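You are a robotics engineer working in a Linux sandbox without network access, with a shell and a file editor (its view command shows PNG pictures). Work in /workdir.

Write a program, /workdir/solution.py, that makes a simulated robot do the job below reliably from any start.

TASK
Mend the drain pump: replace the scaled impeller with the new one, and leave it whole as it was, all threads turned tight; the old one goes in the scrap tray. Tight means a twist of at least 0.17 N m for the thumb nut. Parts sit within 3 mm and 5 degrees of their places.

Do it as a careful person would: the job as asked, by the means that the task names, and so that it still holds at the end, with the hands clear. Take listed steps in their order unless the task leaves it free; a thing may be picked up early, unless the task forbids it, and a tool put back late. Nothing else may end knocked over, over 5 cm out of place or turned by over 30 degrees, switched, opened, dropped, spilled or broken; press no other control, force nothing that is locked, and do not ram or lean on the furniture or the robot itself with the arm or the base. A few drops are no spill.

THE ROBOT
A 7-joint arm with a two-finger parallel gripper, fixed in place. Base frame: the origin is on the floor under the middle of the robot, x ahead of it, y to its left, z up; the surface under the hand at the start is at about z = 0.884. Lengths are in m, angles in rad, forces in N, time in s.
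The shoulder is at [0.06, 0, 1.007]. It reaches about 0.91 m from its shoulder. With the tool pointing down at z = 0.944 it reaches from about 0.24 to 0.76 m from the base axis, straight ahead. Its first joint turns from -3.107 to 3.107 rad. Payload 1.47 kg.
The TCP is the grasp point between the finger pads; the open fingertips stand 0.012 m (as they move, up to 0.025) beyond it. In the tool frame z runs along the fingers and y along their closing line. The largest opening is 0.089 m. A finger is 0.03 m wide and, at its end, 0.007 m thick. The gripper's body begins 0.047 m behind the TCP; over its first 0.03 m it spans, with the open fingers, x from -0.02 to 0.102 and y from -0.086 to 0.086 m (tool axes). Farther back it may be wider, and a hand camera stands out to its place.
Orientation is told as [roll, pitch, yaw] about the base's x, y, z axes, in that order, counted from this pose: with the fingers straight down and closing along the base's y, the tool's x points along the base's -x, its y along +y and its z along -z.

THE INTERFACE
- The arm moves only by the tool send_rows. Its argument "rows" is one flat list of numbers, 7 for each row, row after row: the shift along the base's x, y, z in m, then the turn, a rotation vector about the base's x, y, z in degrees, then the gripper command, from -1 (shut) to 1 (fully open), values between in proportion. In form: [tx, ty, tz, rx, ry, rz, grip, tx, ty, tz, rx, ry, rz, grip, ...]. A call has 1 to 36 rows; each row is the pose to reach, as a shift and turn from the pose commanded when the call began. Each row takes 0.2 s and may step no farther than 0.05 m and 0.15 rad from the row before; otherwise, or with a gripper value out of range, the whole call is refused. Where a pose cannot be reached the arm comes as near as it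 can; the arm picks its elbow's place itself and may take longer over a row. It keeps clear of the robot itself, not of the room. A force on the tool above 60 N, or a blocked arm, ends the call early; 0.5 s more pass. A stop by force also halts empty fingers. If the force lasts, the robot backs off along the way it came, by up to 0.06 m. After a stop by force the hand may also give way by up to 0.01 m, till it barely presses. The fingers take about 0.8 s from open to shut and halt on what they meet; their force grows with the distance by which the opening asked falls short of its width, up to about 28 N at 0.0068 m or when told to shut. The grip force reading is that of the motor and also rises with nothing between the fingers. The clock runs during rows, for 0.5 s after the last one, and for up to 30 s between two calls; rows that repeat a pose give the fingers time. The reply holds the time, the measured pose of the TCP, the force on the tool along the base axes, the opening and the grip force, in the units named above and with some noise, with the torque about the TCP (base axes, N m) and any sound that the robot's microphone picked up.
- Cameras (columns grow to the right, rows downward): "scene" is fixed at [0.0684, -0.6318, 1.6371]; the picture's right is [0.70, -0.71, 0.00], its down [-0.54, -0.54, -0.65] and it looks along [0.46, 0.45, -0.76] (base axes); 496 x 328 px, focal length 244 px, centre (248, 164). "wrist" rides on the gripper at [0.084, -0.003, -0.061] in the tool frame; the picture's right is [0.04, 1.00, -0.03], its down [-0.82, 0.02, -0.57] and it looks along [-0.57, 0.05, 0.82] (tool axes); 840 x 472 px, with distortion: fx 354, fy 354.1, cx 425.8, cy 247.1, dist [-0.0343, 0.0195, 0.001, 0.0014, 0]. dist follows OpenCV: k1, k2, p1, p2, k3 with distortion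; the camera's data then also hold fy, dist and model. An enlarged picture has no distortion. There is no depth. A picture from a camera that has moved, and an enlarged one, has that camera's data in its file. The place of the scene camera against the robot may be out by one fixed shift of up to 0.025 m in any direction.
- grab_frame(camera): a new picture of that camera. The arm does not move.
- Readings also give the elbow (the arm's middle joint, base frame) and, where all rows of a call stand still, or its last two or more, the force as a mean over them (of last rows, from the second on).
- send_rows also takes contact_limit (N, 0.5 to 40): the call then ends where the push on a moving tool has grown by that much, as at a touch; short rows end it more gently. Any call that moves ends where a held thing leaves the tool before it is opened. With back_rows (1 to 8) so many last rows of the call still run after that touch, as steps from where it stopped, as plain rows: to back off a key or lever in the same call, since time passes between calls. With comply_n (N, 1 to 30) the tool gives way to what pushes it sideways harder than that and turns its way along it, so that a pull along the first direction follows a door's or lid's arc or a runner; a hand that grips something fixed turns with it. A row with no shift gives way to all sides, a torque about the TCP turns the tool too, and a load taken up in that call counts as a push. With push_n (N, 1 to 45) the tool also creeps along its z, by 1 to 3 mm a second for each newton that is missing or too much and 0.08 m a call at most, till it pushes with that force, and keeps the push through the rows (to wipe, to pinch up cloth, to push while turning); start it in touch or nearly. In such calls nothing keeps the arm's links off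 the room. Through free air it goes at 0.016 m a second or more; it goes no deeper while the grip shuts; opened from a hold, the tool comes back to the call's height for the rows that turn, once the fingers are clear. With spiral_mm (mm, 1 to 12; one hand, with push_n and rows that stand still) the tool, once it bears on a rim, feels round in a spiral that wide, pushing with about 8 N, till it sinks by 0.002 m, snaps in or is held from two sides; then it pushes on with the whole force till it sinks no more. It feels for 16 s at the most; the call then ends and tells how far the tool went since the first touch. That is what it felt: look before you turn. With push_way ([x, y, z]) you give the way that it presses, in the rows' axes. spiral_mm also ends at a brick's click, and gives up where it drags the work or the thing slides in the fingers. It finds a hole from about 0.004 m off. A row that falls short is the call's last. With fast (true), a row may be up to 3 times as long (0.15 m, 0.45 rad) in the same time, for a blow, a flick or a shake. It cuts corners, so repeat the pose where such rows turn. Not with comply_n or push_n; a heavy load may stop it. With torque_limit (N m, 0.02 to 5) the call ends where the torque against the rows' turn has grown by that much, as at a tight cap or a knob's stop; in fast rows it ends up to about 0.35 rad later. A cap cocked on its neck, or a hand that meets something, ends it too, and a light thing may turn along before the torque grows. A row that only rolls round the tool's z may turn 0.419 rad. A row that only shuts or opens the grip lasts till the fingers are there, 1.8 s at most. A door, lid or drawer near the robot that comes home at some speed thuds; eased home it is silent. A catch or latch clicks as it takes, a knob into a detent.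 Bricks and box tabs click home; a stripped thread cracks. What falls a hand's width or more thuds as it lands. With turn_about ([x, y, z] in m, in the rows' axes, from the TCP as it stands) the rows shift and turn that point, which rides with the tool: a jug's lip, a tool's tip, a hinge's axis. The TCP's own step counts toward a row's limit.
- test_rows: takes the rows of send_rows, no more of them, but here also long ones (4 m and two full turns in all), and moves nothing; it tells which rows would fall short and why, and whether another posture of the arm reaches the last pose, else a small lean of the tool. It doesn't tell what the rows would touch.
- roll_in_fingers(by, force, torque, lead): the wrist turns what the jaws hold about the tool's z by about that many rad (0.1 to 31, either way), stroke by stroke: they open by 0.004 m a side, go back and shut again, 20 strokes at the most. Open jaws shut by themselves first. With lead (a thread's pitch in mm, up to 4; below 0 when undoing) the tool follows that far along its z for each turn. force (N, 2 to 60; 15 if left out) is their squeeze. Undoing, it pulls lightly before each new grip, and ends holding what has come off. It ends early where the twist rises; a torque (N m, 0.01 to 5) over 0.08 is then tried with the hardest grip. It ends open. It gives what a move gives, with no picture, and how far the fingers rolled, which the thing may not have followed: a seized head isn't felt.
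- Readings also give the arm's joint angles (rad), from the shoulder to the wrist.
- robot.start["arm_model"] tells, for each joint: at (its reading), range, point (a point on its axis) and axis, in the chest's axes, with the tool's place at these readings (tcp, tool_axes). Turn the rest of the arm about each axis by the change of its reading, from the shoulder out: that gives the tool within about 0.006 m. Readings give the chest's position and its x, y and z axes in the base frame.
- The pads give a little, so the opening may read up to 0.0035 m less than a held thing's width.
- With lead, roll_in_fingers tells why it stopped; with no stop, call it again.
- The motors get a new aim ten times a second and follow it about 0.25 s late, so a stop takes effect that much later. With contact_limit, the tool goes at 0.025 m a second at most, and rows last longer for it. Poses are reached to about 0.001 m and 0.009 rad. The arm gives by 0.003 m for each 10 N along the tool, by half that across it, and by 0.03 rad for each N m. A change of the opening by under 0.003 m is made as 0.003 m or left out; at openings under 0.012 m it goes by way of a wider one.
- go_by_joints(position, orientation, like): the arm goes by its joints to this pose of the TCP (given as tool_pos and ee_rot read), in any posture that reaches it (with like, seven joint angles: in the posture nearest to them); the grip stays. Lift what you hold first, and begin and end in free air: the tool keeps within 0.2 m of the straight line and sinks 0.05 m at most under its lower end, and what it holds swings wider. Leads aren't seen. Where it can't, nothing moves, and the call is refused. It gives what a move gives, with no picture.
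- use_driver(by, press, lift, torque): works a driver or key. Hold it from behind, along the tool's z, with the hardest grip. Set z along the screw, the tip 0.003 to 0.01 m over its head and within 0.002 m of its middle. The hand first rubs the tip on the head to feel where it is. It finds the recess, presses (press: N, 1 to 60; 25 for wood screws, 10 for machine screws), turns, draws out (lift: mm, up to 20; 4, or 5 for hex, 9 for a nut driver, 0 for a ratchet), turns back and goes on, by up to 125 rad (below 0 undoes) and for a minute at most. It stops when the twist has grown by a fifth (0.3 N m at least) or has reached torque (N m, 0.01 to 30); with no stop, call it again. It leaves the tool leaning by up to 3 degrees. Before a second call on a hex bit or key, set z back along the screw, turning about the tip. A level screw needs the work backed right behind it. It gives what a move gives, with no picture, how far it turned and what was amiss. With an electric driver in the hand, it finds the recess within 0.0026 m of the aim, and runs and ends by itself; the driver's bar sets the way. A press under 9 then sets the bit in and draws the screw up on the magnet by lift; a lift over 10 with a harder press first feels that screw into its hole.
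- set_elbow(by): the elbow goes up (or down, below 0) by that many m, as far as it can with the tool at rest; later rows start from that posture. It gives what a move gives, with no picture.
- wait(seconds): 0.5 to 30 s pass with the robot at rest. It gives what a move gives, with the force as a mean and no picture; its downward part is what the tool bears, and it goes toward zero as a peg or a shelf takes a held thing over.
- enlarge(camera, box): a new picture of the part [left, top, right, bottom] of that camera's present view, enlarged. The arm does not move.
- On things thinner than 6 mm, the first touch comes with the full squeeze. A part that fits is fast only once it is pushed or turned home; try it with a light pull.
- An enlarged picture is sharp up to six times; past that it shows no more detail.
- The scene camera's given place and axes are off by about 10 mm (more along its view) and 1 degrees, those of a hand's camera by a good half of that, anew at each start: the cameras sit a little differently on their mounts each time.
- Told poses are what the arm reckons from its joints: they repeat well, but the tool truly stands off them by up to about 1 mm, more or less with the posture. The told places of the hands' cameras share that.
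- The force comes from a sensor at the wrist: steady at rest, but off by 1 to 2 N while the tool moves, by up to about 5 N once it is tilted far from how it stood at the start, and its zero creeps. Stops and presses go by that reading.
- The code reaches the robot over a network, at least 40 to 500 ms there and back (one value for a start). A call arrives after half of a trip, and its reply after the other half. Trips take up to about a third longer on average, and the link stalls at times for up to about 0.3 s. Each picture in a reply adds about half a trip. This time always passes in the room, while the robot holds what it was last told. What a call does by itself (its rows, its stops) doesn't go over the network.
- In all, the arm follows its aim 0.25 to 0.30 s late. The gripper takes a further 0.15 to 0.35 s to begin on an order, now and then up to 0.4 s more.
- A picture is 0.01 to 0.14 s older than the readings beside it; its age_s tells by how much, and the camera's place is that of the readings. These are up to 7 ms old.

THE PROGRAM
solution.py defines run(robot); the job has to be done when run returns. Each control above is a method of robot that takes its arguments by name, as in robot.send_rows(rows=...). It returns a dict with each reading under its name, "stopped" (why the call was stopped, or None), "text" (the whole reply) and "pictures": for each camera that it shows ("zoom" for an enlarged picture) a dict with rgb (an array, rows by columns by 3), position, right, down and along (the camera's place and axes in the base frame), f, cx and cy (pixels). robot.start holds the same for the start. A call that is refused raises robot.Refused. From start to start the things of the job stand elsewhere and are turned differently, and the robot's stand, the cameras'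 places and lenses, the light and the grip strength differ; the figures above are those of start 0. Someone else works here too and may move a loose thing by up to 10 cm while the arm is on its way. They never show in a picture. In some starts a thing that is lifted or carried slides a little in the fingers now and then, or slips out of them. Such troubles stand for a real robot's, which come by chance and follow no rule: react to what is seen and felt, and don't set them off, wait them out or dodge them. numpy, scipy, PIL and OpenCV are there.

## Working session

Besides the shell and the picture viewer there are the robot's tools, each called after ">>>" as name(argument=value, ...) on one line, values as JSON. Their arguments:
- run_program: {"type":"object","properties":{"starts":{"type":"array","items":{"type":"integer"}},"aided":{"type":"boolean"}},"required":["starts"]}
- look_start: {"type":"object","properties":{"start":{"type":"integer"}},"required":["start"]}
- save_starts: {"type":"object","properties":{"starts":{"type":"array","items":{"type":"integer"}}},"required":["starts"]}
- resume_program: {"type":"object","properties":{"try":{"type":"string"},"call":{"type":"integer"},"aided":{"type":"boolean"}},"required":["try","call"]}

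Start 0 reads:
t: 0.0
tool_pos: [0.3542, -0.0412, 1.1911]
ee_rot: [0.0, 0.0, -0.002]
wrist_force: [-0.1, -0.1, -0.1]
ft_torque: [0.01, -0.01, 0.0]
opening: 0.0887
grip_force: 0.1
joint angles: [-1.491, -0.834, 0.642, 1.815, 0.508, 1.997, 2.344]
elbow: [0.076, 0.1911, 1.2348]
chest position: [0.0, -0.0, 1.0071]
chest axes: [[1.0, -0.0005, 0.0], [0.0005, 1.0, 0.0], [0.0, 0.0, 1.0]]
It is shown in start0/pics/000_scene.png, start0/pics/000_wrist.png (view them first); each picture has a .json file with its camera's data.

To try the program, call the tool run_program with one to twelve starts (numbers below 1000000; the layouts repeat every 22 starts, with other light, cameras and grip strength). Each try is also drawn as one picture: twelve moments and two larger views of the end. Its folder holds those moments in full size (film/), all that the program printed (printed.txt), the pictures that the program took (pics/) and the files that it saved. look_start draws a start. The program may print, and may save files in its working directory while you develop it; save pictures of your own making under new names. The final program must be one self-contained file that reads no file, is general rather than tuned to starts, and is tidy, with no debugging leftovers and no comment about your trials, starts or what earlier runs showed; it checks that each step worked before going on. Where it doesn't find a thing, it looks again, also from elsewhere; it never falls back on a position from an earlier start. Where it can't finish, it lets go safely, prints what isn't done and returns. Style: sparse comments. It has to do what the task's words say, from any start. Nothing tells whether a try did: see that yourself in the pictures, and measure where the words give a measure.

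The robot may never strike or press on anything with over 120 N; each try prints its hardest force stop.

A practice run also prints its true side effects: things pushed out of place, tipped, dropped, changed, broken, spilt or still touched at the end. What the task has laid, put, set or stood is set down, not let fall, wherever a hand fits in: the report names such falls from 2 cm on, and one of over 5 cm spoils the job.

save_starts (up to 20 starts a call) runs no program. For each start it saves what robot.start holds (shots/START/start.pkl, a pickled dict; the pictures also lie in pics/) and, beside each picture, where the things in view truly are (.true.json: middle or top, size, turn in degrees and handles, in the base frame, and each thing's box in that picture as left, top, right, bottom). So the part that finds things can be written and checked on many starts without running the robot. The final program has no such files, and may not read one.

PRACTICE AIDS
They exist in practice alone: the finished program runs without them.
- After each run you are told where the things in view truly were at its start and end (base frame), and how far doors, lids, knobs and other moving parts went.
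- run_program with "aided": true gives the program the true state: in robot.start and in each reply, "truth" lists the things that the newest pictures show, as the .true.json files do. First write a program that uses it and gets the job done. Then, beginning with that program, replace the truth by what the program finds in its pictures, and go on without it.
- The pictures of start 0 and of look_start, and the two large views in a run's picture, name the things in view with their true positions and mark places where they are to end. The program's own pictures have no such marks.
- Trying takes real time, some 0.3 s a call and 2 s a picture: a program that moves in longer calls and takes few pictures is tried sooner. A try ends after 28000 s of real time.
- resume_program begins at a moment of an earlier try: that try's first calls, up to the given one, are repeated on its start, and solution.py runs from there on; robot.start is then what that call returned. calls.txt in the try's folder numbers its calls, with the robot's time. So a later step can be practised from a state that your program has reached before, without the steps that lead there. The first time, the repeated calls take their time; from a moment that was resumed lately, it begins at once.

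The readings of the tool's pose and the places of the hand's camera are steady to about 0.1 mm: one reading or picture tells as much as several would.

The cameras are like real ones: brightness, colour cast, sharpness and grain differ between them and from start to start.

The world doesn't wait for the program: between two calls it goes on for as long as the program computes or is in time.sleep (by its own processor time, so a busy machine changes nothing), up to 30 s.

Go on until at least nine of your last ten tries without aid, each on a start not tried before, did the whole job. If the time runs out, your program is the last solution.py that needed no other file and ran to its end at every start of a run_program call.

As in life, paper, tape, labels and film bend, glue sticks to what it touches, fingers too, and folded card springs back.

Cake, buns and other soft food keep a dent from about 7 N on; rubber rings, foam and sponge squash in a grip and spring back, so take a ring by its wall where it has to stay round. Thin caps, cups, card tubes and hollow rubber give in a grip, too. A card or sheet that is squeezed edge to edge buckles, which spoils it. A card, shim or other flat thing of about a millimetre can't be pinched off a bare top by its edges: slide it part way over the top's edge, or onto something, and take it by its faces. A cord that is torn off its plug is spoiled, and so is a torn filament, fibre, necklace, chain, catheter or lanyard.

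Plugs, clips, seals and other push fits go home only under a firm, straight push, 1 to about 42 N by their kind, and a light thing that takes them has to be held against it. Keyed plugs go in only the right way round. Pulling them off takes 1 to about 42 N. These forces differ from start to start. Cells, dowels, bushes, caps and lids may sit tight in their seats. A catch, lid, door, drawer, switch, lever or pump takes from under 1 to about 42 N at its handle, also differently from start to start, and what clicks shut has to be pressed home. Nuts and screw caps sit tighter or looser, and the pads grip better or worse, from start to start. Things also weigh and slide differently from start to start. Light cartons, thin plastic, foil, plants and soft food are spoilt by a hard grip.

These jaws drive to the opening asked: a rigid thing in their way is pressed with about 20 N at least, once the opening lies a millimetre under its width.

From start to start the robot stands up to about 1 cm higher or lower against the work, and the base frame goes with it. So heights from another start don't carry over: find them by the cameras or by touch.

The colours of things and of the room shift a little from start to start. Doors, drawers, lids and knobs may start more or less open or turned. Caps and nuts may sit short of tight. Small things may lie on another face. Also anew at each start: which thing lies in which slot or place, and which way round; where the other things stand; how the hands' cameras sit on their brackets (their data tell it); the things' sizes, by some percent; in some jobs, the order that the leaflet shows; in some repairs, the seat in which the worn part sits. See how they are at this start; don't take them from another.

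```bash
cd /workdir && ls -laR . | head -50 && cat start0/pics/*.json
```

```text
.:
total 16
drwxr-xr-x  4 agent agent 4096 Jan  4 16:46 .
drwxr-xr-x 22 root  root  4096 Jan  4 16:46 ..
drwxr-xr-x  2 agent agent 4096 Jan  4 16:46 pics
drwxr-xr-x  3 agent agent 4096 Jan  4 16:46 start0

./pics:
total 8
drwxr-xr-x 2 agent agent 4096 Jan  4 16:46 .
drwxr-xr-x 4 agent agent 4096 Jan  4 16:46 ..

./start0:
total 12
drwxr-xr-x 3 agent agent 4096 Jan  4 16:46 .
drwxr-xr-x 4 agent agent 4096 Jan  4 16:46 ..
drwxr-xr-x 2 agent agent 4096 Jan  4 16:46 pics

./start0/pics:
total 936
drwxr-xr-x 2 agent agent   4096 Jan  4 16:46 .
drwxr-xr-x 3 agent agent   4096 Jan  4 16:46 ..
-rw-r--r-- 1 agent agent    199 Jan  1  1970 000_scene.json
-rw-r--r-- 1 agent agent 291015 Jan  1  1970 000_scene.png
-rw-r--r-- 1 agent agent    274 Jan  1  1970 000_wrist.json
-rw-r--r-- 1 agent agent 644418 Jan  1  1970 000_wrist.png
{"position": [0.0684, -0.6318, 1.6371], "right": [0.7037, -0.7105, 0.0], "down": [-0.5423, -0.5372, -0.6459], "along": [0.4589, 0.4546, -0.7634], "f": 244.2, "cx": 248.0, "cy": 164.0, "age_s": 0.029}{"position": [0.2697, -0.0441, 1.2521], "right": [-0.0443, 0.9985, 0.0321], "down": [0.8222, 0.0183, 0.569], "along": [0.5675, 0.0516, -0.8217], "f": 354.0, "cx": 425.8, "cy": 247.1, "fy": 354.1, "dist": [-0.0343, 0.0195, 0.001, 0.0014, 0], "model": "radial", "age_s": 0.03}
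```

View /workdir/start0/pics/000_scene.png

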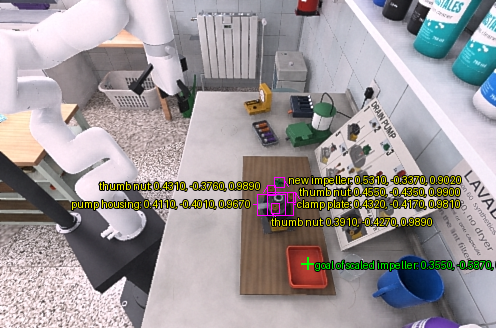

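View /workdir/start0/pics/000_wrist.png

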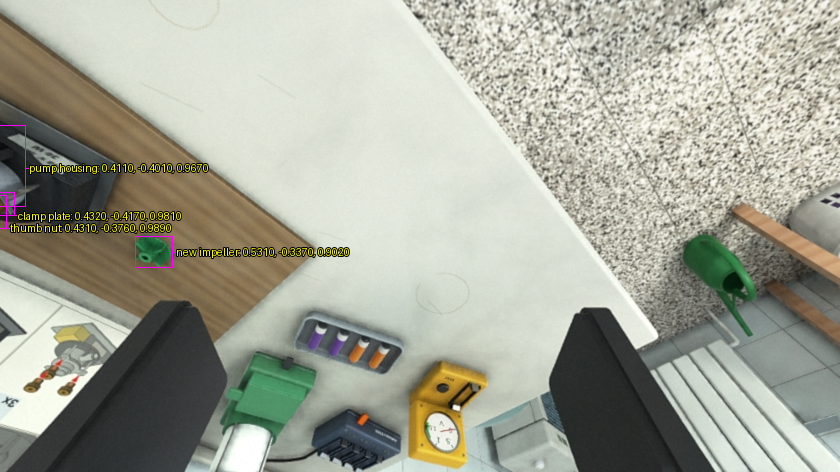

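>>> save_starts(starts=[0,1,2,3,4,5,6,7,8,9,10,11])

```text
shots/0: start.pkl, pics/000_scene.true.json, pics/000_wrist.true.json
shots/1: start.pkl, pics/000_scene.true.json, pics/000_wrist.true.json
shots/2: start.pkl, pics/000_scene.true.json, pics/000_wrist.true.json
shots/3: start.pkl, pics/000_scene.true.json, pics/000_wrist.true.json
shots/4: start.pkl, pics/000_scene.true.json, pics/000_wrist.true.json
shots/5: start.pkl, pics/000_scene.true.json, pics/000_wrist.true.json
shots/6: start.pkl, pics/000_scene.true.json, pics/000_wrist.true.json
shots/7: start.pkl, pics/000_scene.true.json, pics/000_wrist.true.json
shots/8: start.pkl, pics/000_scene.true.json, pics/000_wrist.true.json
shots/9: start.pkl, pics/000_scene.true.json, pics/000_wrist.true.json
shots/10: start.pkl, pics/000_scene.true.json, pics/000_wrist.true.json
shots/11: start.pkl, pics/000_scene.true.json, pics/000_wrist.true.json
```

```bash
cd /workdir && nproc && free -g && python3 -c "import sys,cv2,numpy,scipy;print(sys.version,cv2.__version__,numpy.__version__,scipy.__version__)"; pip list 2>/dev/null | head -50
```

```text
2
               total        used        free      shared  buff/cache   available
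Mem:               3           0           3           0           0           3
Swap:              0           0           0
3.13.15 (main, Aug  5 2026, 12:25:43) [GCC 15.3.0] 4.12.0 2.3.5 1.16.1
```

```bash
cd /workdir && ls shots/0 shots/0/pics; cat shots/0/pics/000_scene.true.json; echo; cat shots/0/pics/000_wrist.true.json; python3 -c "
import pickle
d=pickle.load(open('shots/0/start.pkl','rb'))
for k,v in d.items():
    if k=='pictures':
        for c,p in v.items(): print(c,{a:(b if a!='rgb' else b.shape) for a,b in p.items()})
    else: print(k,repr(v))
"
```

```text
shots/0:
pics
start.pkl

shots/0/pics:
000_scene.json
000_scene.png
000_scene.true.json
000_wrist.json
000_wrist.png
000_wrist.true.json
{"time_s": 0.0, "things": [{"name": "new impeller", "centre": [0.531, -0.337, 0.902], "size": [0.038, 0.038, 0.019], "yaw": 22.0, "tilt": 0, "foot_top_z": [0.893, 0.912], "box": [274, 177, 284, 187]}, {"name": "pump housing", "centre": [0.411, -0.401, 0.967], "size": [0.053, 0.088, 0.059], "yaw": -128.0, "tilt": 0, "foot_top_z": [0.938, 0.997], "box": [257, 194, 285, 215]}, {"name": "clamp plate", "centre": [0.432, -0.417, 0.981], "size": [0.087, 0.076, 0.017], "yaw": -128.0, "tilt": 0, "foot_top_z": [0.972, 0.989], "box": [267, 192, 293, 215]}, {"name": "thumb nut", "centre": [0.455, -0.435, 0.99], "size": [0.025, 0.025, 0.027], "yaw": 60.0, "tilt": 0, "foot_top_z": [0.977, 1.003], "box": [287, 192, 295, 202]}, {"name": "thumb nut", "centre": [0.431, -0.376, 0.989], "size": [0.025, 0.025, 0.027], "yaw": -128.0, "tilt": 0, "foot_top_z": [0.976, 1.002], "box": [267, 185, 275, 195]}, {"name": "thumb nut", "centre": [0.391, -0.427, 0.989], "size": [0.025, 0.025, 0.027], "yaw": -128.0, "tilt": 0, "foot_top_z": [0.976, 1.002], "box": [271, 203, 279, 213]}, {"name": "pump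 scrap", "top": [0.355, -0.587, 0.897], "size": [0.104, 0.094], "yaw": 45.0}]}
{"time_s": 0.0, "things": [{"name": "new impeller", "centre": [0.531, -0.337, 0.902], "size": [0.038, 0.038, 0.019], "yaw": 22.0, "tilt": 0, "foot_top_z": [0.893, 0.912], "box": [135, 236, 172, 267]}, {"name": "pump housing", "centre": [0.411, -0.401, 0.967], "size": [0.053, 0.088, 0.059], "yaw": -128.0, "tilt": 0, "foot_top_z": [0.938, 0.997], "box": [-17, 125, 25, 206]}, {"name": "clamp plate", "centre": [0.432, -0.417, 0.981], "size": [0.087, 0.076, 0.017], "yaw": -128.0, "tilt": 0, "foot_top_z": [0.972, 0.989], "box": [-16, 192, 14, 215]}, {"name": "thumb nut", "centre": [0.455, -0.435, 0.99], "size": [0.025, 0.025, 0.027], "yaw": 60.0, "tilt": 0, "foot_top_z": [0.977, 1.003]}, {"name": "thumb nut", "centre": [0.431, -0.376, 0.989], "size": [0.025, 0.025, 0.027], "yaw": -128.0, "tilt": 0, "foot_top_z": [0.976, 1.002], "box": [-16, 195, 6, 228]}, {"name": "thumb nut", "centre": [0.391, -0.427, 0.989], "size": [0.025, 0.025, 0.027], "yaw": -128.0, "tilt": 0, "foot_top_z": [0.976, 1.002]}, {"name": "pump scrap", "top": [0.355, -0.587, 0.897], "size": [0.104, 0.094], "yaw": 45.0}]}stopped None
text 't: 0.0\ntool_pos: [0.3542, -0.0412, 1.1911]\nee_rot: [0.0, 0.0, -0.002]\nwrist_force: [-0.1, -0.1, -0.1]\nft_torque: [0.01, -0.01, 0.0]\nopening: 0.0887\ngrip_force: 0.1\njoint angles: [-1.491, -0.834, 0.642, 1.815, 0.508, 1.997, 2.344]\nelbow: [0.076, 0.1911, 1.2348]\nchest position: [0.0, -0.0, 1.0071]\nchest axes: [[1.0, -0.0005, 0.0], [0.0005, 1.0, 0.0], [0.0, 0.0, 1.0]]'
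t 0.0
tool_pos [0.3542, -0.0412, 1.1911]
ee_rot [0.0, 0.0, -0.002]
wrist_force [-0.1, -0.1, -0.1]
ft_torque [0.01, -0.01, 0.0]
opening 0.0887
grip_force 0.1
joint angles [-1.491, -0.834, 0.642, 1.815, 0.508, 1.997, 2.344]
elbow [0.076, 0.1911, 1.2348]
chest position [0.0, -0.0, 1.0071]
chest axes [[1.0, -0.0005, 0.0], [0.0005, 1.0, 0.0], [0.0, 0.0, 1.0]]
scene {'position': array([ 0.0684, -0.6318,  1.6371]), 'right': array([ 0.7037, -0.7105,  0.    ]), 'down': array([-0.5423, -0.5372, -0.6459]), 'along': array([ 0.4589,  0.4546, -0.7634]), 'f': 244.2, 'cx': 248.0, 'cy': 164.0, 'age_s': 0.029, 'rgb': (328, 496, 3)}
wrist {'position': array([ 0.2697, -0.0441,  1.2521]), 'right': array([-0.0443,  0.9985,  0.0321]), 'down': array([0.8222, 0.0183, 0.569 ]), 'along': array([ 0.5675,  0.0516, -0.8217]), 'f': 354.0, 'cx': 425.8, 'cy': 247.1, 'fy': 354.1, 'dist': array([-0.0343,  0.0195,  0.001 ,  0.0014,  0.    ]), 'model': 'radial', 'age_s': 0.03, 'rgb': (472, 840, 3)}
arm_model {'at': [-1.49086, -0.83444, 0.64211, 1.81532, 0.50772, 1.99648, 2.34433], 'range': [[-3.05433, 3.05433], [-2.02458, 2.05949], [-3.05433, 3.05433], [-0.05236, 3.15905], [-3.05433, 3.05433], [-1.65806, 3.10669], [-3.05433, 3.05433]], 'point': [[0.06, 0.0, 0.0], [0.06, 0.0, 0.0], [0.0427, 0.2164, 0.1968], [0.0763, 0.1907, 0.2279], [0.3014, 0.0136, 0.431], [0.3014, 0.0136, 0.431], [0.3543, -0.041, 0.334]], 'axis': [[0.0, 0.0, 1.0], [0.9968, 0.0799, 0.0], [-0.0592, 0.7385, 0.6717], [0.7661, 0.465, -0.4437], [0.6353, -0.6526, 0.413], [0.7169, 0.6972, -0.0011], [-0.0007, -0.0009, -1.0]], 'slides': [False, False, False, False, False, False, False], 'tcp': [0.3542, -0.0411, 0.1842], 'tool_axes': [[-1.0, 0.0021, 0.0007], [0.0021, 1.0, -0.0009], [-0.0007, -0.0009, -1.0]]}
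```

>>> save_starts(starts=[12,13,14,15,16,17,18,19,20,21])

```text
shots/12: start.pkl, pics/000_scene.true.json, pics/000_wrist.true.json
shots/13: start.pkl, pics/000_scene.true.json, pics/000_wrist.true.json
shots/14: start.pkl, pics/000_scene.true.json, pics/000_wrist.true.json
shots/15: start.pkl, pics/000_scene.true.json, pics/000_wrist.true.json
shots/16: start.pkl, pics/000_scene.true.json, pics/000_wrist.true.json
shots/17: start.pkl, pics/000_scene.true.json, pics/000_wrist.true.json
shots/18: start.pkl, pics/000_scene.true.json, pics/000_wrist.true.json
shots/19: start.pkl, pics/000_scene.true.json, pics/000_wrist.true.json
shots/20: start.pkl, pics/000_scene.true.json, pics/000_wrist.true.json
shots/21: start.pkl, pics/000_scene.true.json, pics/000_wrist.true.json
```

```bash
cd /workdir && mkdir -p view && cat > mont.py <<'E'
import sys,cv2,numpy as np
def mont(files,cols,out,scale=1.0,labels=None):
    ims=[cv2.imread(f) if isinstance(f,str) else f for f in files]
    h=max(i.shape[0] for i in ims);w=max(i.shape[1] for i in ims)
    rows=(len(ims)+cols-1)//cols
    M=np.zeros((rows*h,cols*w,3),np.uint8)
    for k,i in enumerate(ims):
        i=i.copy()
        if labels: cv2.putText(i,str(labels[k]),(5,20),0,0.7,(0,0,255),2)
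        M[k//cols*h:k//cols*h+i.shape[0],k%cols*w:k%cols*w+i.shape[1]]=i
    if scale!=1: M=cv2.resize(M,None,fx=scale,fy=scale,interpolation=cv2.INTER_AREA if scale<1 else cv2.INTER_CUBIC)
    cv2.imwrite(out,M)
if __name__=='__main__':
    import os
    fs=sys.argv[4:]
    mont(fs,int(sys.argv[2]),sys.argv[1],float(sys.argv[3]),[os.path.basename(f)[:-4] for f in fs])
E
python3 -c "
from mont import *
mont([f'shots/{i}/pics/000_scene.png' for i in range(12)],4,'view/a.png',labels=list(range(12)))
mont([f'shots/{i}/pics/000_scene.png' for i in range(12,22)],4,'view/b.png',labels=list(range(12,22)))
import json,pickle
for i in range(22):
    d=pickle.load(open(f'shots/{i}/start.pkl','rb'))
    print(i,d['tool_pos'],d['ee_rot'],d['joint angles'],d['chest position'],d['pictures']['scene']['position'],d['pictures']['scene']['f'],d['pictures']['wrist']['f'])
    for t in json.load(open(f'shots/{i}/pics/000_scene.true.json'))['things']:
        if t['name']!='thumb nut' or 1: print('   ',t['name'],t.get('centre',t.get('top')),t['size'],t['yaw'],t.get('tilt'),t.get('foot_top_z'))
" | head -100
```

```text
0 [0.3542, -0.0412, 1.1911] [0.0, 0.0, -0.002] [-1.491, -0.834, 0.642, 1.815, 0.508, 1.997, 2.344] [0.0, -0.0, 1.0071] [ 0.0684 -0.6318  1.6371] 244.2 354.0
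    new impeller [0.531, -0.337, 0.902] [0.038, 0.038, 0.019] 22.0 0 [0.893, 0.912]
    pump housing [0.411, -0.401, 0.967] [0.053, 0.088, 0.059] -128.0 0 [0.938, 0.997]
    clamp plate [0.432, -0.417, 0.981] [0.087, 0.076, 0.017] -128.0 0 [0.972, 0.989]
    thumb nut [0.455, -0.435, 0.99] [0.025, 0.025, 0.027] 60.0 0 [0.977, 1.003]
    thumb nut [0.431, -0.376, 0.989] [0.025, 0.025, 0.027] -128.0 0 [0.976, 1.002]
    thumb nut [0.391, -0.427, 0.989] [0.025, 0.025, 0.027] -128.0 0 [0.976, 1.002]
    pump scrap [0.355, -0.587, 0.897] [0.104, 0.094] 45.0 None None
1 [0.3296, -0.2408, 1.1583] [0.002, 0.0, -0.002] [-0.586, -0.347, -0.108, 1.834, -0.037, 1.653, 2.452] [-0.0001, -0.0, 1.0069] [0.0584 0.461  1.4934] 245.9 356.1
    new impeller [0.458, -0.529, 0.892] [0.038, 0.038, 0.019] 20.0 0 [0.883, 0.902]
    pump housing [0.311, -0.55, 0.957] [0.053, 0.088, 0.058] -160.0 0 [0.928, 0.986]
    clamp plate [0.32, -0.575, 0.97] [0.087, 0.075, 0.017] -160.0 0 [0.962, 0.979]
    thumb nut [0.341, -0.539, 0.979] [0.024, 0.024, 0.026] -160.0 0 [0.965, 0.992]
    thumb nut [0.281, -0.561, 0.979] [0.024, 0.024, 0.026] -160.0 0 [0.965, 0.992]
    pump scrap [0.171, -0.707, 0.887] [0.104, 0.094] 39.0 None None
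    rechargeable battery [0.573, -0.358, 0.885] [0.014, 0.014, 0.05] -151.0 90 [0.878, 0.892]
    rechargeable battery [0.601, -0.342, 0.885] [0.014, 0.014, 0.05] -151.0 90 [0.878, 0.892]
    battery tray [0.615, -0.334, 0.882] [0.15, 0.075, 0.016] -151.0 0 [0.874, 0.89]
    pump motor [0.317, -0.568, 0.929] [0.132, 0.101, 0.093] -160.0 0 [0.883, 0.976]
    rechargeable battery [0.629, -0.326, 0.885] [0.014, 0.014, 0.05] -151.0 90 [0.878, 0.892]
    rechargeable battery [0.656, -0.311, 0.885] [0.014, 0.014, 0.05] -151.0 90 [0.878, 0.892]
    pump parts board [0.319, -0.589, 0.879] [0.533, 0.242, 0.009] -149.0 0 [0.874, 0.883]
2 [-0.0518, -0.3582, 1.1738] [0.0, 0.0, 0.0] [-1.876, -0.283, 0.002, 1.735, 0.0, 1.689, 1.267] [0.0, -0.0001, 1.0071] [ 0.0497 -0.6342  1.4693] 224.1 360.8
    new impeller [0.436, -0.494, 0.901] [0.038, 0.038, 0.019] 153.0 0 [0.891, 0.91]
    pump housing [0.274, -0.492, 0.966] [0.053, 0.088, 0.059] -154.0 0 [0.936, 0.995]
    clamp plate [0.286, -0.515, 0.979] [0.087, 0.076, 0.017] -154.0 0 [0.971, 0.988]
    thumb nut [0.299, -0.542, 0.988] [0.025, 0.025, 0.027] -38.0 0 [0.975, 1.001]
    thumb nut [0.303, -0.478, 0.988] [0.025, 0.025, 0.027] -154.0 0 [0.974, 1.001]
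    thumb nut [0.245, -0.506, 0.988] [0.025, 0.025, 0.027] -154.0 0 [0.974, 1.001]
    pump scrap [0.153, -0.685, 0.895] [0.104, 0.094] 120.0 None None
    pump motor [0.282, -0.509, 0.938] [0.133, 0.102, 0.094] -154.0 0 [0.891, 0.985]
3 [0.1071, 0.3763, 1.2304] [-0.004, 0.0, -0.002] [1.429, -0.183, 0.014, 1.463, 0.003, 1.866, -1.696] [0.0, -0.0, 1.0073] [0.2241 0.6288 1.4725] 189.5 368.5
    new impeller [0.213, 0.554, 0.902] [0.037, 0.037, 0.019] 36.0 0 [0.892, 0.911]
    pump housing [0.34, 0.544, 0.966] [0.052, 0.087, 0.058] -53.0 0 [0.937, 0.995]
    clamp plate [0.36, 0.559, 0.979] [0.086, 0.075, 0.017] -53.0 0 [0.971, 0.988]
    thumb nut [0.383, 0.576, 0.988] [0.024, 0.024, 0.026] 92.0 0 [0.975, 1.002]
    thumb nut [0.321, 0.569, 0.987] [0.024, 0.024, 0.026] -53.0 0 [0.974, 1.0]
    thumb nut [0.358, 0.518, 0.987] [0.024, 0.024, 0.026] -53.0 0 [0.974, 1.0]
    pump scrap [0.524, 0.488, 0.896] [0.104, 0.094] 136.0 None None
    pump motor [0.354, 0.555, 0.939] [0.131, 0.101, 0.092] -53.0 0 [0.892, 0.985]
4 [0.2042, -0.3437, 1.1844] [0.0, 0.0, 0.0] [-1.18, -0.279, 0.005, 1.698, 0.002, 1.721, 1.967] [0.0, 0.0003, 1.007] [0.2435 0.6214 1.4779] 231.7 298.8
    new impeller [0.583, -0.258, 0.889] [0.037, 0.037, 0.019] -177.0 0 [0.879, 0.898]
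    pump housing [0.483, -0.355, 0.953] [0.052, 0.087, 0.058] -135.0 0 [0.924, 0.982]
    clamp plate [0.501, -0.373, 0.966] [0.086, 0.074, 0.017] -135.0 0 [0.958, 0.975]
    thumb nut [0.521, -0.393, 0.974] [0.024, 0.024, 0.026] -135.0 0 [0.961, 0.987]
    thumb nut [0.505, -0.332, 0.975] [0.024, 0.024, 0.026] -5.0 0 [0.962, 0.988]
    thumb nut [0.461, -0.377, 0.975] [0.024, 0.024, 0.026] -80.0 0 [0.962, 0.988]
    pump scrap [0.382, -0.539, 0.883] [0.104, 0.094] -43.0 None None
    scrap tray [0.382, -0.539, 0.892] [0.11, 0.1, 0.025] -43.0 0 [0.879, 0.904]
    pump motor [0.496, -0.368, 0.926] [0.13, 0.101, 0.092] -135.0 0 [0.879, 0.972]
    pump parts board [0.48, -0.37, 0.875] [0.509, 0.256, 0.008] -132.0 0 [0.871, 0.879]
5 [-0.0284, -0.3188, 1.2665] [0.0, -0.002, 0.0] [-1.815, -0.267, -0.021, 1.419, -0.005, 1.99, 1.306] [-0.0001, 0.0001, 1.007] [ 0.2257 -0.4974  1.6319] 187.5 339.9
    new impeller [0.493, -0.498, 0.907] [0.037, 0.037, 0.019] 94.0 0 [0.897, 0.916]
    pump housing [0.348, -0.519, 0.971] [0.052, 0.087, 0.058] -144.0 0 [0.942, 1.0]
    clamp plate [0.363, -0.54, 0.984] [0.086, 0.075, 0.017] -144.0 0 [0.976, 0.993]
    thumb nut [0.38, -0.563, 0.993] [0.024, 0.024, 0.026] -144.0 0 [0.98, 1.006]
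    thumb nut [0.374, -0.501, 0.993] [0.024, 0.024, 0.026] -144.0 0 [0.98, 1.006]
    thumb nut [0.322, -0.537, 0.994] [0.024, 0.024, 0.026] 76.0 0 [0.981, 1.007]
    pump scrap [0.235, -0.688, 0.901] [0.104, 0.094] 37.0 None None
6 [0.4954, -0.1876, 1.1673] [0.002, -0.003, 0.002] [-0.061, 0.051, -0.365, 1.408, 0.021, 1.684, 2.717] [-0.0002, 0.0, 1.0072] [ 0.2305 -0.4858  1.4808] 202.4 338.7
    new impeller [0.434, -0.381, 0.908] [0.039, 0.039, 0.02] 173.0 0 [0.898, 0.918]
    pump housing [0.479, -0.452, 0.976] [0.055, 0.092, 0.061] -154.0 0 [0.946, 1.007]
    clamp plate [0.49, -0.476, 0.99] [0.091, 0.079, 0.018] -154.0 0 [0.981, 0.999]
    thumb nut [0.504, -0.504, 0.999] [0.026, 0.026, 0.028] -154.0 0 [0.985, 1.012]
    thumb nut [0.508, -0.437, 0.999] [0.026, 0.026, 0.028] 90.0 0 [0.985, 1.013]
    thumb nut [0.449, -0.466, 0.999] [0.026, 0.026, 0.028] -36.0 0 [0.985, 1.013]
    pump scrap [0.328, -0.614, 0.902] [0.104, 0.094] -56.0 None None
    pump motor [0.487, -0.469, 0.947] [0.138, 0.106, 0.097] -154.0 0 [0.898, 0.996]
    rechargeable battery [0.757, -0.169, 0.9] [0.014, 0.014, 0.05] -149.0 90 [0.893, 0.907]
    pump parts board [0.49, -0.464, 0.894] [0.532, 0.242, 0.009] -146.0 0 [0.889, 0.898]
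    rechargeable battery [0.784, -0.152, 0.9] [0.014, 0.014, 0.05] -149.0 90 [0.893, 0.907]
    battery tray [0.798, -0.144, 0.897] [0.15, 0.075, 0.016] -149.0 0 [0.889, 0.905]
    rechargeable battery [0.811, -0.135, 0.9] [0.014, 0.014, 0.05] -149.0 90 [0.893, 0.907]
    rechargeable battery [0.839, -0.119, 0.9] [0.014, 0.014, 0.05] -149.0 90 [0.893, 0.907]
7 [0.2717, -0.3152, 1.1998] [0.0, -0.001, -0.002] [-0.901, -0.237, -0.063, 1.611, -0.014, 1.766, 2.178] [0.0001, 0.0002, 1.0071] [0.0831 0.6351 1.6382] 195.3 342.0
    new impeller [0.635, -0.128, 0.89] [0.038, 0.038, 0.019] 12.0 0 [0.881, 0.899]
    pump housing [0.567, -0.229, 0.955] [0.053, 0.088, 0.058] -117.0 0 [0.926, 0.984]
    clamp plate [0.59, -0.24, 0.968] [0.087, 0.075, 0.017] -117.0 0 [0.96, 0.977]
    thumb nut [0.616, -0.253, 0.976] [0.024, 0.024, 0.026] -117.0 0 [0.963, 0.99]
    thumb nut [0.581, -0.2, 0.977] [0.024, 0.024, 0.026] -33.0 0 [0.964, 0.99]
    thumb nut [0.552, -0.257, 0.976] [0.024, 0.024, 0.026] -117.0 0 [0.963, 0.99]
    pump scrap [0.616, -0.431, 0.885] [0.104, 0.094] -105.0 None None
    pump motor [0.583, -0.237, 0.927] [0.132, 0.101, 0.093] -117.0 0 [0.881, 0.974]
8 [0.3629, 0.1131, 1.1535] [0.0, 0.0, 0.0] [1.321, -0.639, -0.597, 1.934, -0.347, 1.747, -2.382] [0.0, -0.0002, 1.0071] [ 0.2201 -0.4802  1.6293] 240.3 355.7
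    new impeller [0.633, -0.088, 0.898] [0.038, 0.038, 0.019] -40.0 0 [0.889, 0.908]
    pump housing [0.546, -0.21, 0.964] [0.053, 0.088, 0.059] -128.0 0 [0.934, 0.993]
    clamp plate [0.567, -0.226, 0.977] [0.087, 0.076, 0.017] -128.0 0 [0.968, 0.986]
    thumb nut [0.59, -0.244, 0.987] [0.025, 0.025, 0.027] 57.0 0 [0.973, 1.0]
    thumb nut [0.566, -0.184, 0.986] [0.025, 0.025, 0.027] -69.0 0 [0.973, 1.0]
    thumb nut [0.526, -0.235, 0.986] [0.025, 0.025, 0.027] -128.0 0 [0.972, 0.999]
    pump scrap [0.472, -0.416, 0.893] [0.104, 0.094] 51.0 None None
    rechargeable battery [0.71, 0.053, 0.891] [0.014, 0.014, 0.05] -125.0 90 [0.884, 0.898]
9 [0.3201, 0.0134, 1.2627] [0.0, 0.0, 0.0] [-1.518, -0.829, 0.559, 1.543, 0.534, 2.271, 2.388] [0.0001, 0.0001, 1.0071] [0.2392 0.6243 1.4917] 252.7 332.4
    new impeller [0.669, 0.063, 0.907] [0.04, 0.04, 0.02] -98.0 0 [0.897, 0.916]
    pump housing [0.648, -0.056, 0.975] [0.056, 0.093, 0.061] -102.0 0 [0.944, 1.006]
    clamp plate [0.674, -0.062, 0.989] [0.091, 0.079, 0.018] -102.0 0 [0.98, 0.998]
    thumb nut [0.704, -0.068, 0.998] [0.026, 0.026, 0.028] -94.0 0 [0.985, 1.012]
    thumb nut [0.654, -0.023, 0.999] [0.026, 0.026, 0.028] 64.0 0 [0.985, 1.013]
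    thumb nut [0.641, -0.089, 0.998] [0.026, 0.026, 0.028] -102.0 0 [0.984, 1.012]
    pump scrap [0.708, -0.273, 0.901] [0.104, 0.094] -1.0 None NoneTraceback (most recent call last):
  File "<string>", line 10, in <module>
    if t['name']!='thumb nut' or 1: print('   ',t['name'],t.get('centre',t.get('top')),t['size'],t['yaw'],t.get('tilt'),t.get('foot_top_z'))
                                                                                       ~^^^^^^^^
KeyError: 'size'
```

View /workdir/view/a.png

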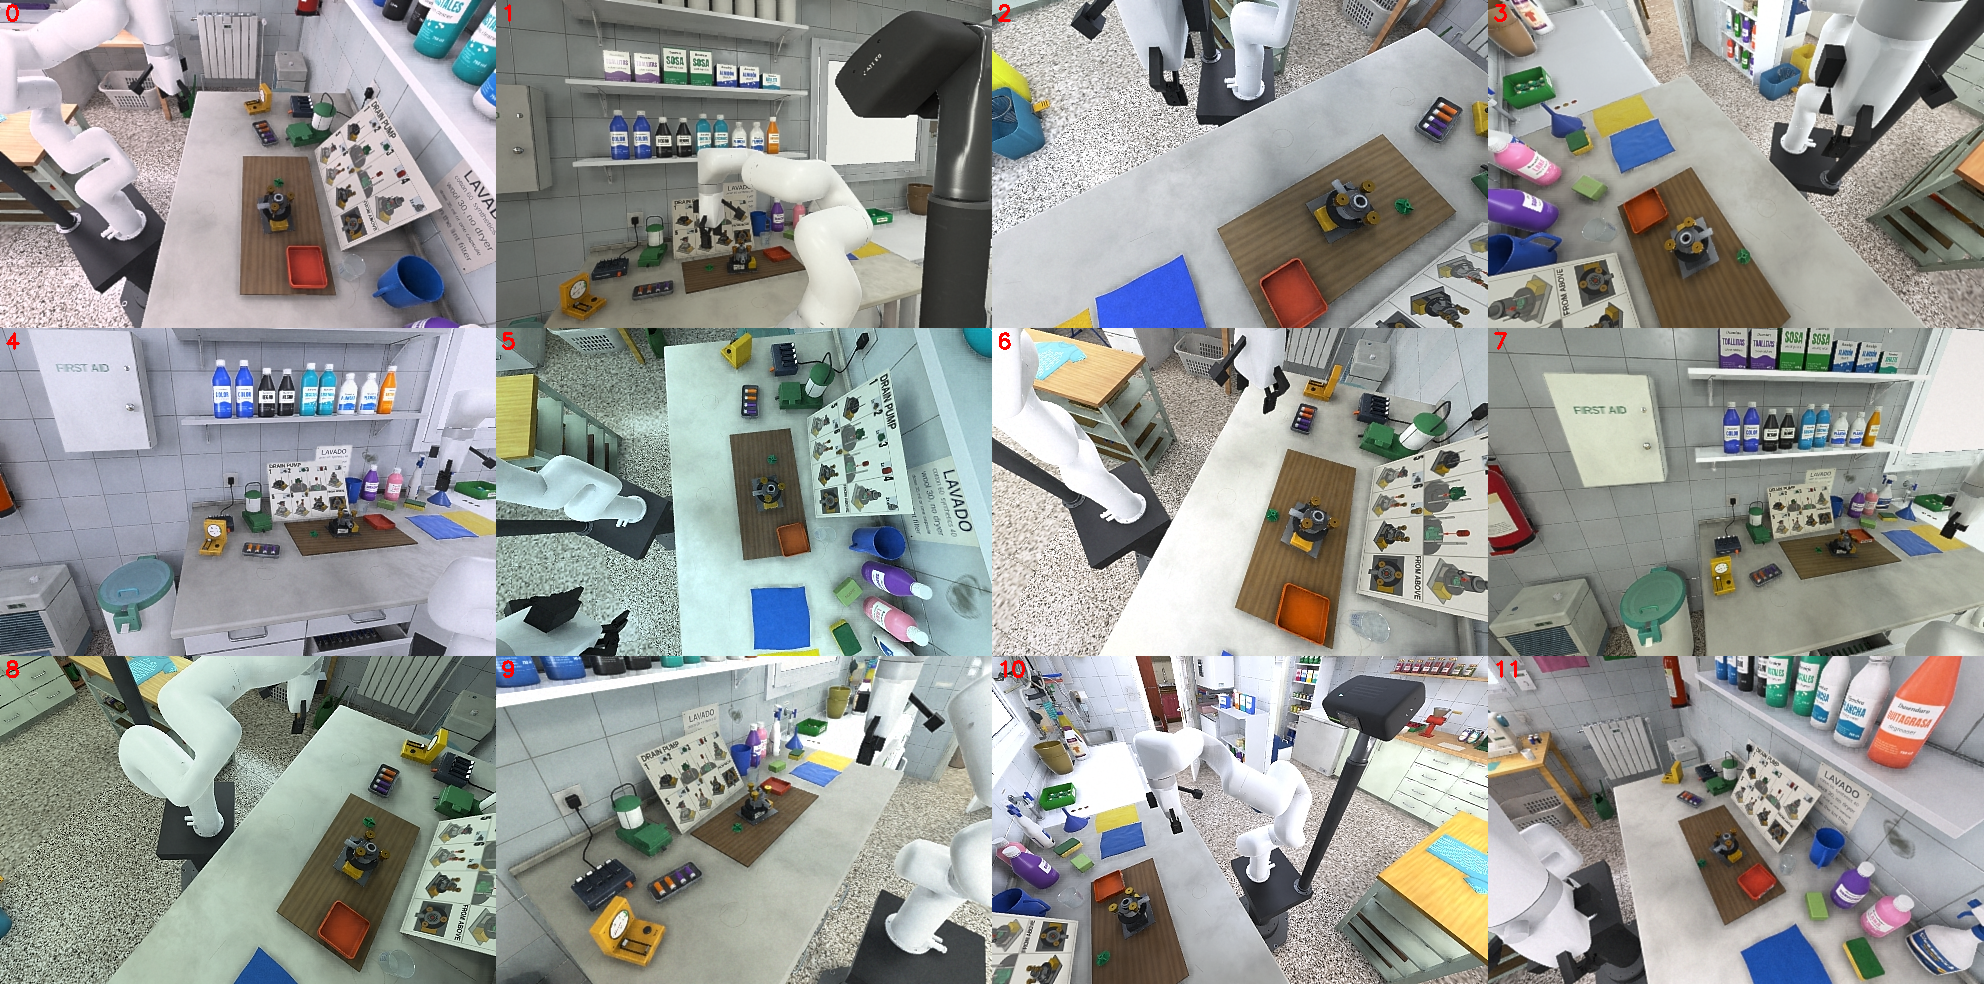

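View /workdir/view/b.png

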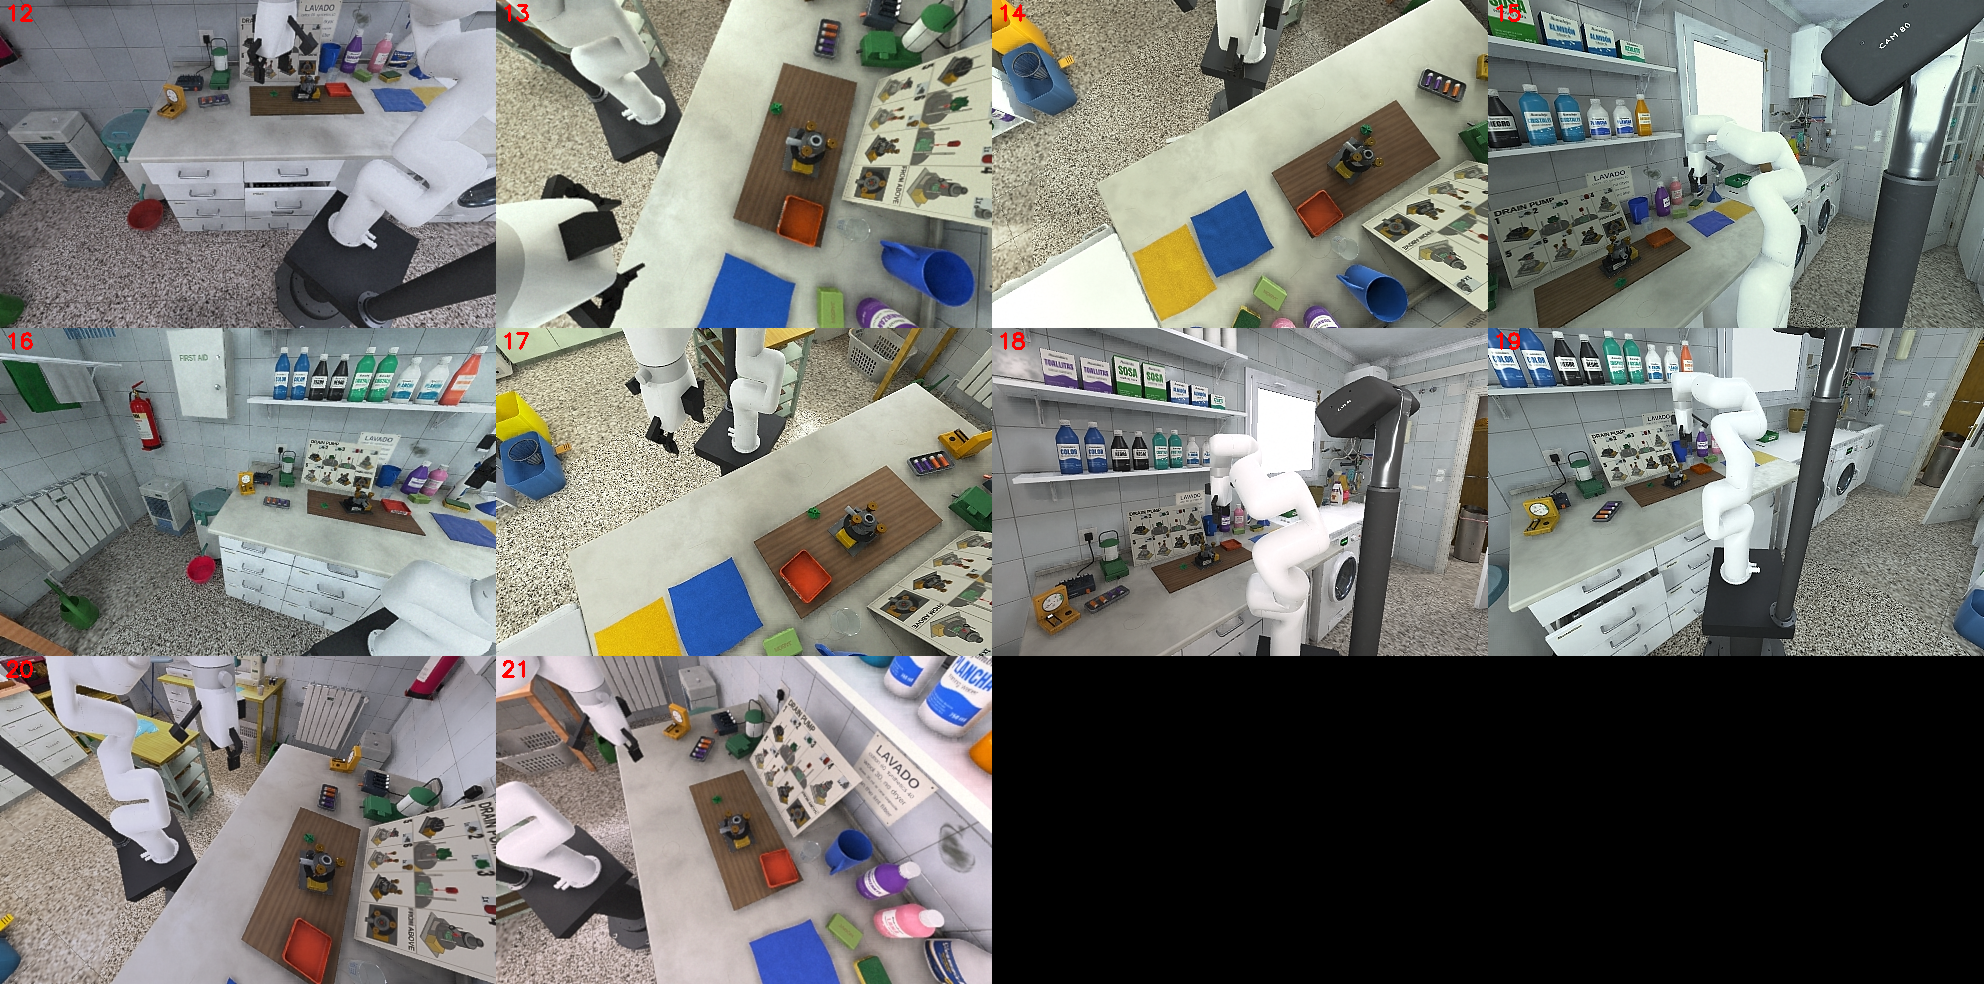

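```bash
cd /workdir && cat > tab.py <<'E'
import json,pickle,numpy as np,sys
np.set_printoptions(precision=3,suppress=True,linewidth=200)
names=set()
def things(i):
    T=[]
    for c in ('scene','wrist'):
        for t in json.load(open(f'shots/{i}/pics/000_{c}.true.json'))['things']:
            T.append(t)
    return T
if __name__=='__main__':
  for i in range(22):
    d=pickle.load(open(f'shots/{i}/start.pkl','rb'))
    T=things(i); D={t['name']:t for t in T}
    for t in T:
        if t['name'] not in names: names.add(t['name']); print('      NEW',t)
    cp=D['clamp plate'];p=np.array(cp['centre'])
    y=np.radians(cp['yaw']);R=np.array([[np.cos(y),np.sin(y)],[-np.sin(y),np.cos(y)]])
    rel=lambda n:R@(np.array(D[n].get('centre',D[n].get('top')))[:2]-p[:2]) if n in D else None
    print(i,'tool',np.array(d['tool_pos']),'pump',p,'r %.2f az %.0f yaw %.0f'%(np.hypot(*p[:2]),np.degrees(np.arctan2(p[1],p[0])),cp['yaw']),cp['size'][0],'imp',rel('new impeller'),D['new impeller']['tilt'],'tray',rel('pump scrap'),'board',rel('pump parts board'),D.get('pump parts board',{}).get('yaw'), 'f',d['pictures']['wrist']['f'])
E
python3 tab.py
```

```text
      NEW {'name': 'new impeller', 'centre': [0.531, -0.337, 0.902], 'size': [0.038, 0.038, 0.019], 'yaw': 22.0, 'tilt': 0, 'foot_top_z': [0.893, 0.912], 'box': [274, 177, 284, 187]}
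      NEW {'name': 'pump housing', 'centre': [0.411, -0.401, 0.967], 'size': [0.053, 0.088, 0.059], 'yaw': -128.0, 'tilt': 0, 'foot_top_z': [0.938, 0.997], 'box': [257, 194, 285, 215]}
      NEW {'name': 'clamp plate', 'centre': [0.432, -0.417, 0.981], 'size': [0.087, 0.076, 0.017], 'yaw': -128.0, 'tilt': 0, 'foot_top_z': [0.972, 0.989], 'box': [267, 192, 293, 215]}
      NEW {'name': 'thumb nut', 'centre': [0.455, -0.435, 0.99], 'size': [0.025, 0.025, 0.027], 'yaw': 60.0, 'tilt': 0, 'foot_top_z': [0.977, 1.003], 'box': [287, 192, 295, 202]}
      NEW {'name': 'pump scrap', 'top': [0.355, -0.587, 0.897], 'size': [0.104, 0.094], 'yaw': 45.0}
0 tool [ 0.354 -0.041  1.191] pump [ 0.432 -0.417  0.981] r 0.60 az -44 yaw -128 0.087 imp [-0.124  0.029] 0 tray [0.181 0.044] board None None f 354.0
      NEW {'name': 'rechargeable battery', 'centre': [0.573, -0.358, 0.885], 'size': [0.014, 0.014, 0.05], 'yaw': -151.0, 'tilt': 90, 'foot_top_z': [0.878, 0.892]}
      NEW {'name': 'battery tray', 'centre': [0.615, -0.334, 0.882], 'size': [0.15, 0.075, 0.016], 'yaw': -151.0, 'tilt': 0, 'foot_top_z': [0.874, 0.89], 'box': [136, 280, 178, 301]}
      NEW {'name': 'pump motor', 'centre': [0.317, -0.568, 0.929], 'size': [0.132, 0.101, 0.093], 'yaw': -160.0, 'tilt': 0, 'foot_top_z': [0.883, 0.976], 'box': [231, 253, 262, 274]}
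      NEW {'name': 'pump parts board', 'centre': [0.319, -0.589, 0.879], 'size': [0.533, 0.242, 0.009], 'yaw': -149.0, 'tilt': 0, 'foot_top_z': [0.874, 0.883], 'box': [185, 246, 310, 294]}
1 tool [ 0.33  -0.241  1.158] pump [ 0.32  -0.575  0.97 ] r 0.66 az -61 yaw -160 0.087 imp [-0.145  0.004] 0 tray [0.185 0.073] board [0.006 0.013] -149.0 f 356.1
2 tool [-0.052 -0.358  1.174] pump [ 0.286 -0.515  0.979] r 0.59 az -61 yaw -154 0.087 imp [-0.144  0.047] 0 tray [0.194 0.094] board None None f 360.8
3 tool [0.107 0.376 1.23 ] pump [0.36  0.559 0.979] r 0.66 az 57 yaw -53 0.086 imp [-0.084 -0.12 ] 0 tray [0.155 0.088] board None None f 368.5
      NEW {'name': 'scrap tray', 'centre': [0.382, -0.539, 0.892], 'size': [0.11, 0.1, 0.025], 'yaw': -43.0, 'tilt': 0, 'foot_top_z': [0.879, 0.904], 'box': [363, 186, 396, 202]}
4 tool [ 0.204 -0.344  1.184] pump [ 0.501 -0.373  0.966] r 0.62 az -37 yaw -135 0.086 imp [-0.139 -0.023] 0 tray [0.202 0.033] board [ 0.013 -0.017] -132.0 f 298.8
5 tool [-0.028 -0.319  1.266] pump [ 0.363 -0.54   0.984] r 0.65 az -56 yaw -144 0.086 imp [-0.13   0.042] 0 tray [0.191 0.044] board None None f 339.9
6 tool [ 0.495 -0.188  1.167] pump [ 0.49  -0.476  0.99 ] r 0.68 az -44 yaw -154 0.091 imp [ 0.009 -0.11 ] 0 tray [0.206 0.053] board [-0.005 -0.011] -146.0 f 338.7
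7 tool [ 0.272 -0.315  1.2  ] pump [ 0.59  -0.24   0.968] r 0.64 az -22 yaw -117 0.087 imp [-0.12  -0.011] 0 tray [0.158 0.11 ] board None None f 342.0
8 tool [0.363 0.113 1.153] pump [ 0.567 -0.226  0.977] r 0.61 az -22 yaw -128 0.087 imp [-0.149 -0.033] 0 tray [0.208 0.042] board None None f 355.7
9 tool [0.32  0.013 1.263] pump [ 0.674 -0.062  0.989] r 0.68 az -5 yaw -102 0.091 imp [-0.121 -0.031] 0 tray [0.199 0.077] board None None f 332.4
10 tool [ 0.389 -0.045  1.198] pump [0.622 0.055 0.98 ] r 0.62 az 5 yaw -81 0.088 imp [-0.084  0.111] 0 tray [0.174 0.057] board [-0.013  0.014] -84.0 f 357.1
11 tool [ 0.253 -0.388  1.2  ] pump [ 0.661 -0.162  0.969] r 0.68 az -14 yaw -80 0.087 imp [-0.027 -0.122] 0 tray [ 0.181 -0.022] board None None f 320.6
12 tool [0.415 0.03  1.19 ] pump [ 0.532 -0.408  0.977] r 0.67 az -37 yaw -140 0.086 imp [-0.152  0.007] 0 tray [0.165 0.047] board None None f 343.8
      NEW {'name': 'face flannel', 'centre': [0.116, -0.729, 0.878], 'corners': [[0.107, -0.866, 0.878], [0.254, -0.736, 0.878], [0.124, -0.586, 0.878], [-0.024, -0.716, 0.878]], 'top_z': 0.881, 'own_corners': [[0.124, -0.586, 0.878], [-0.024, -0.716, 0.878], [0.107, -0.866, 0.878], [0.254, -0.736, 0.878]], 'lies_open': 1.0, 'box': [201, 252, 300, 328]}
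13 tool [ 0.05  -0.46   1.153] pump [ 0.459 -0.446  0.974] r 0.64 az -44 yaw -131 0.089 imp [-0.12  -0.115] 0 tray [0.194 0.014] board None None f 378.5
14 tool [ 0.129 -0.37   1.235] pump [ 0.518 -0.412  0.978] r 0.66 az -38 yaw -118 0.085 imp [-0.116 -0.039] 0 tray [0.203 0.024] board None None f 351.5
15 tool [ 0.366 -0.283  1.201] pump [ 0.684 -0.146  0.976] r 0.70 az -12 yaw -116 0.087 imp [-0.046 -0.115] 0 tray [0.189 0.002] board None None f 334.1
16 tool [ 0.237 -0.312  1.227] pump [ 0.55  -0.321  0.975] r 0.64 az -30 yaw -111 0.09 imp [-0.164  0.005] 0 tray [ 0.214 -0.005] board None None f 342.7
17 tool [ 0.113 -0.375  1.213] pump [ 0.58  -0.251  0.972] r 0.63 az -23 yaw -115 0.088 imp [ 0.06  -0.126] 0 tray [ 0.217 -0.002] board None None f 340.7
18 tool [ 0.304 -0.103  1.242] pump [ 0.494 -0.385  0.972] r 0.63 az -38 yaw -127 0.088 imp [-0.119  0.027] 0 tray [0.215 0.064] board None None f 370.9
      NEW {'name': 'peg drawer', 'centre': [0.413, -0.383, 0.719], 'handles': [[0.244, -0.202, 0.743]], 'moves': 'slides', 'axis': [-0.68, 0.73, 0.0], 'now': 0.0, 'shut_open': [0.0, 0.4], 'box': [165, 196, 222, 238]}
19 tool [ 0.308 -0.373  1.152] pump [ 0.425 -0.485  0.966] r 0.64 az -49 yaw -120 0.086 imp [-0.101  0.086] 0 tray [ 0.213 -0.011] board [ 0.02 -0.  ] -137.0 f 371.6
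20 tool [ 0.374 -0.128  1.211] pump [ 0.518 -0.457  0.982] r 0.69 az -41 yaw -134 0.092 imp [-0.126 -0.027] 0 tray [ 0.221 -0.035] board None None f 313.7
21 tool [ 0.421 -0.098  1.158] pump [ 0.51  -0.427  0.966] r 0.67 az -40 yaw -121 0.085 imp [-0.167 -0.027] 0 tray [0.176 0.07 ] board [-0.017  0.009] -121.0 f 330.6
```

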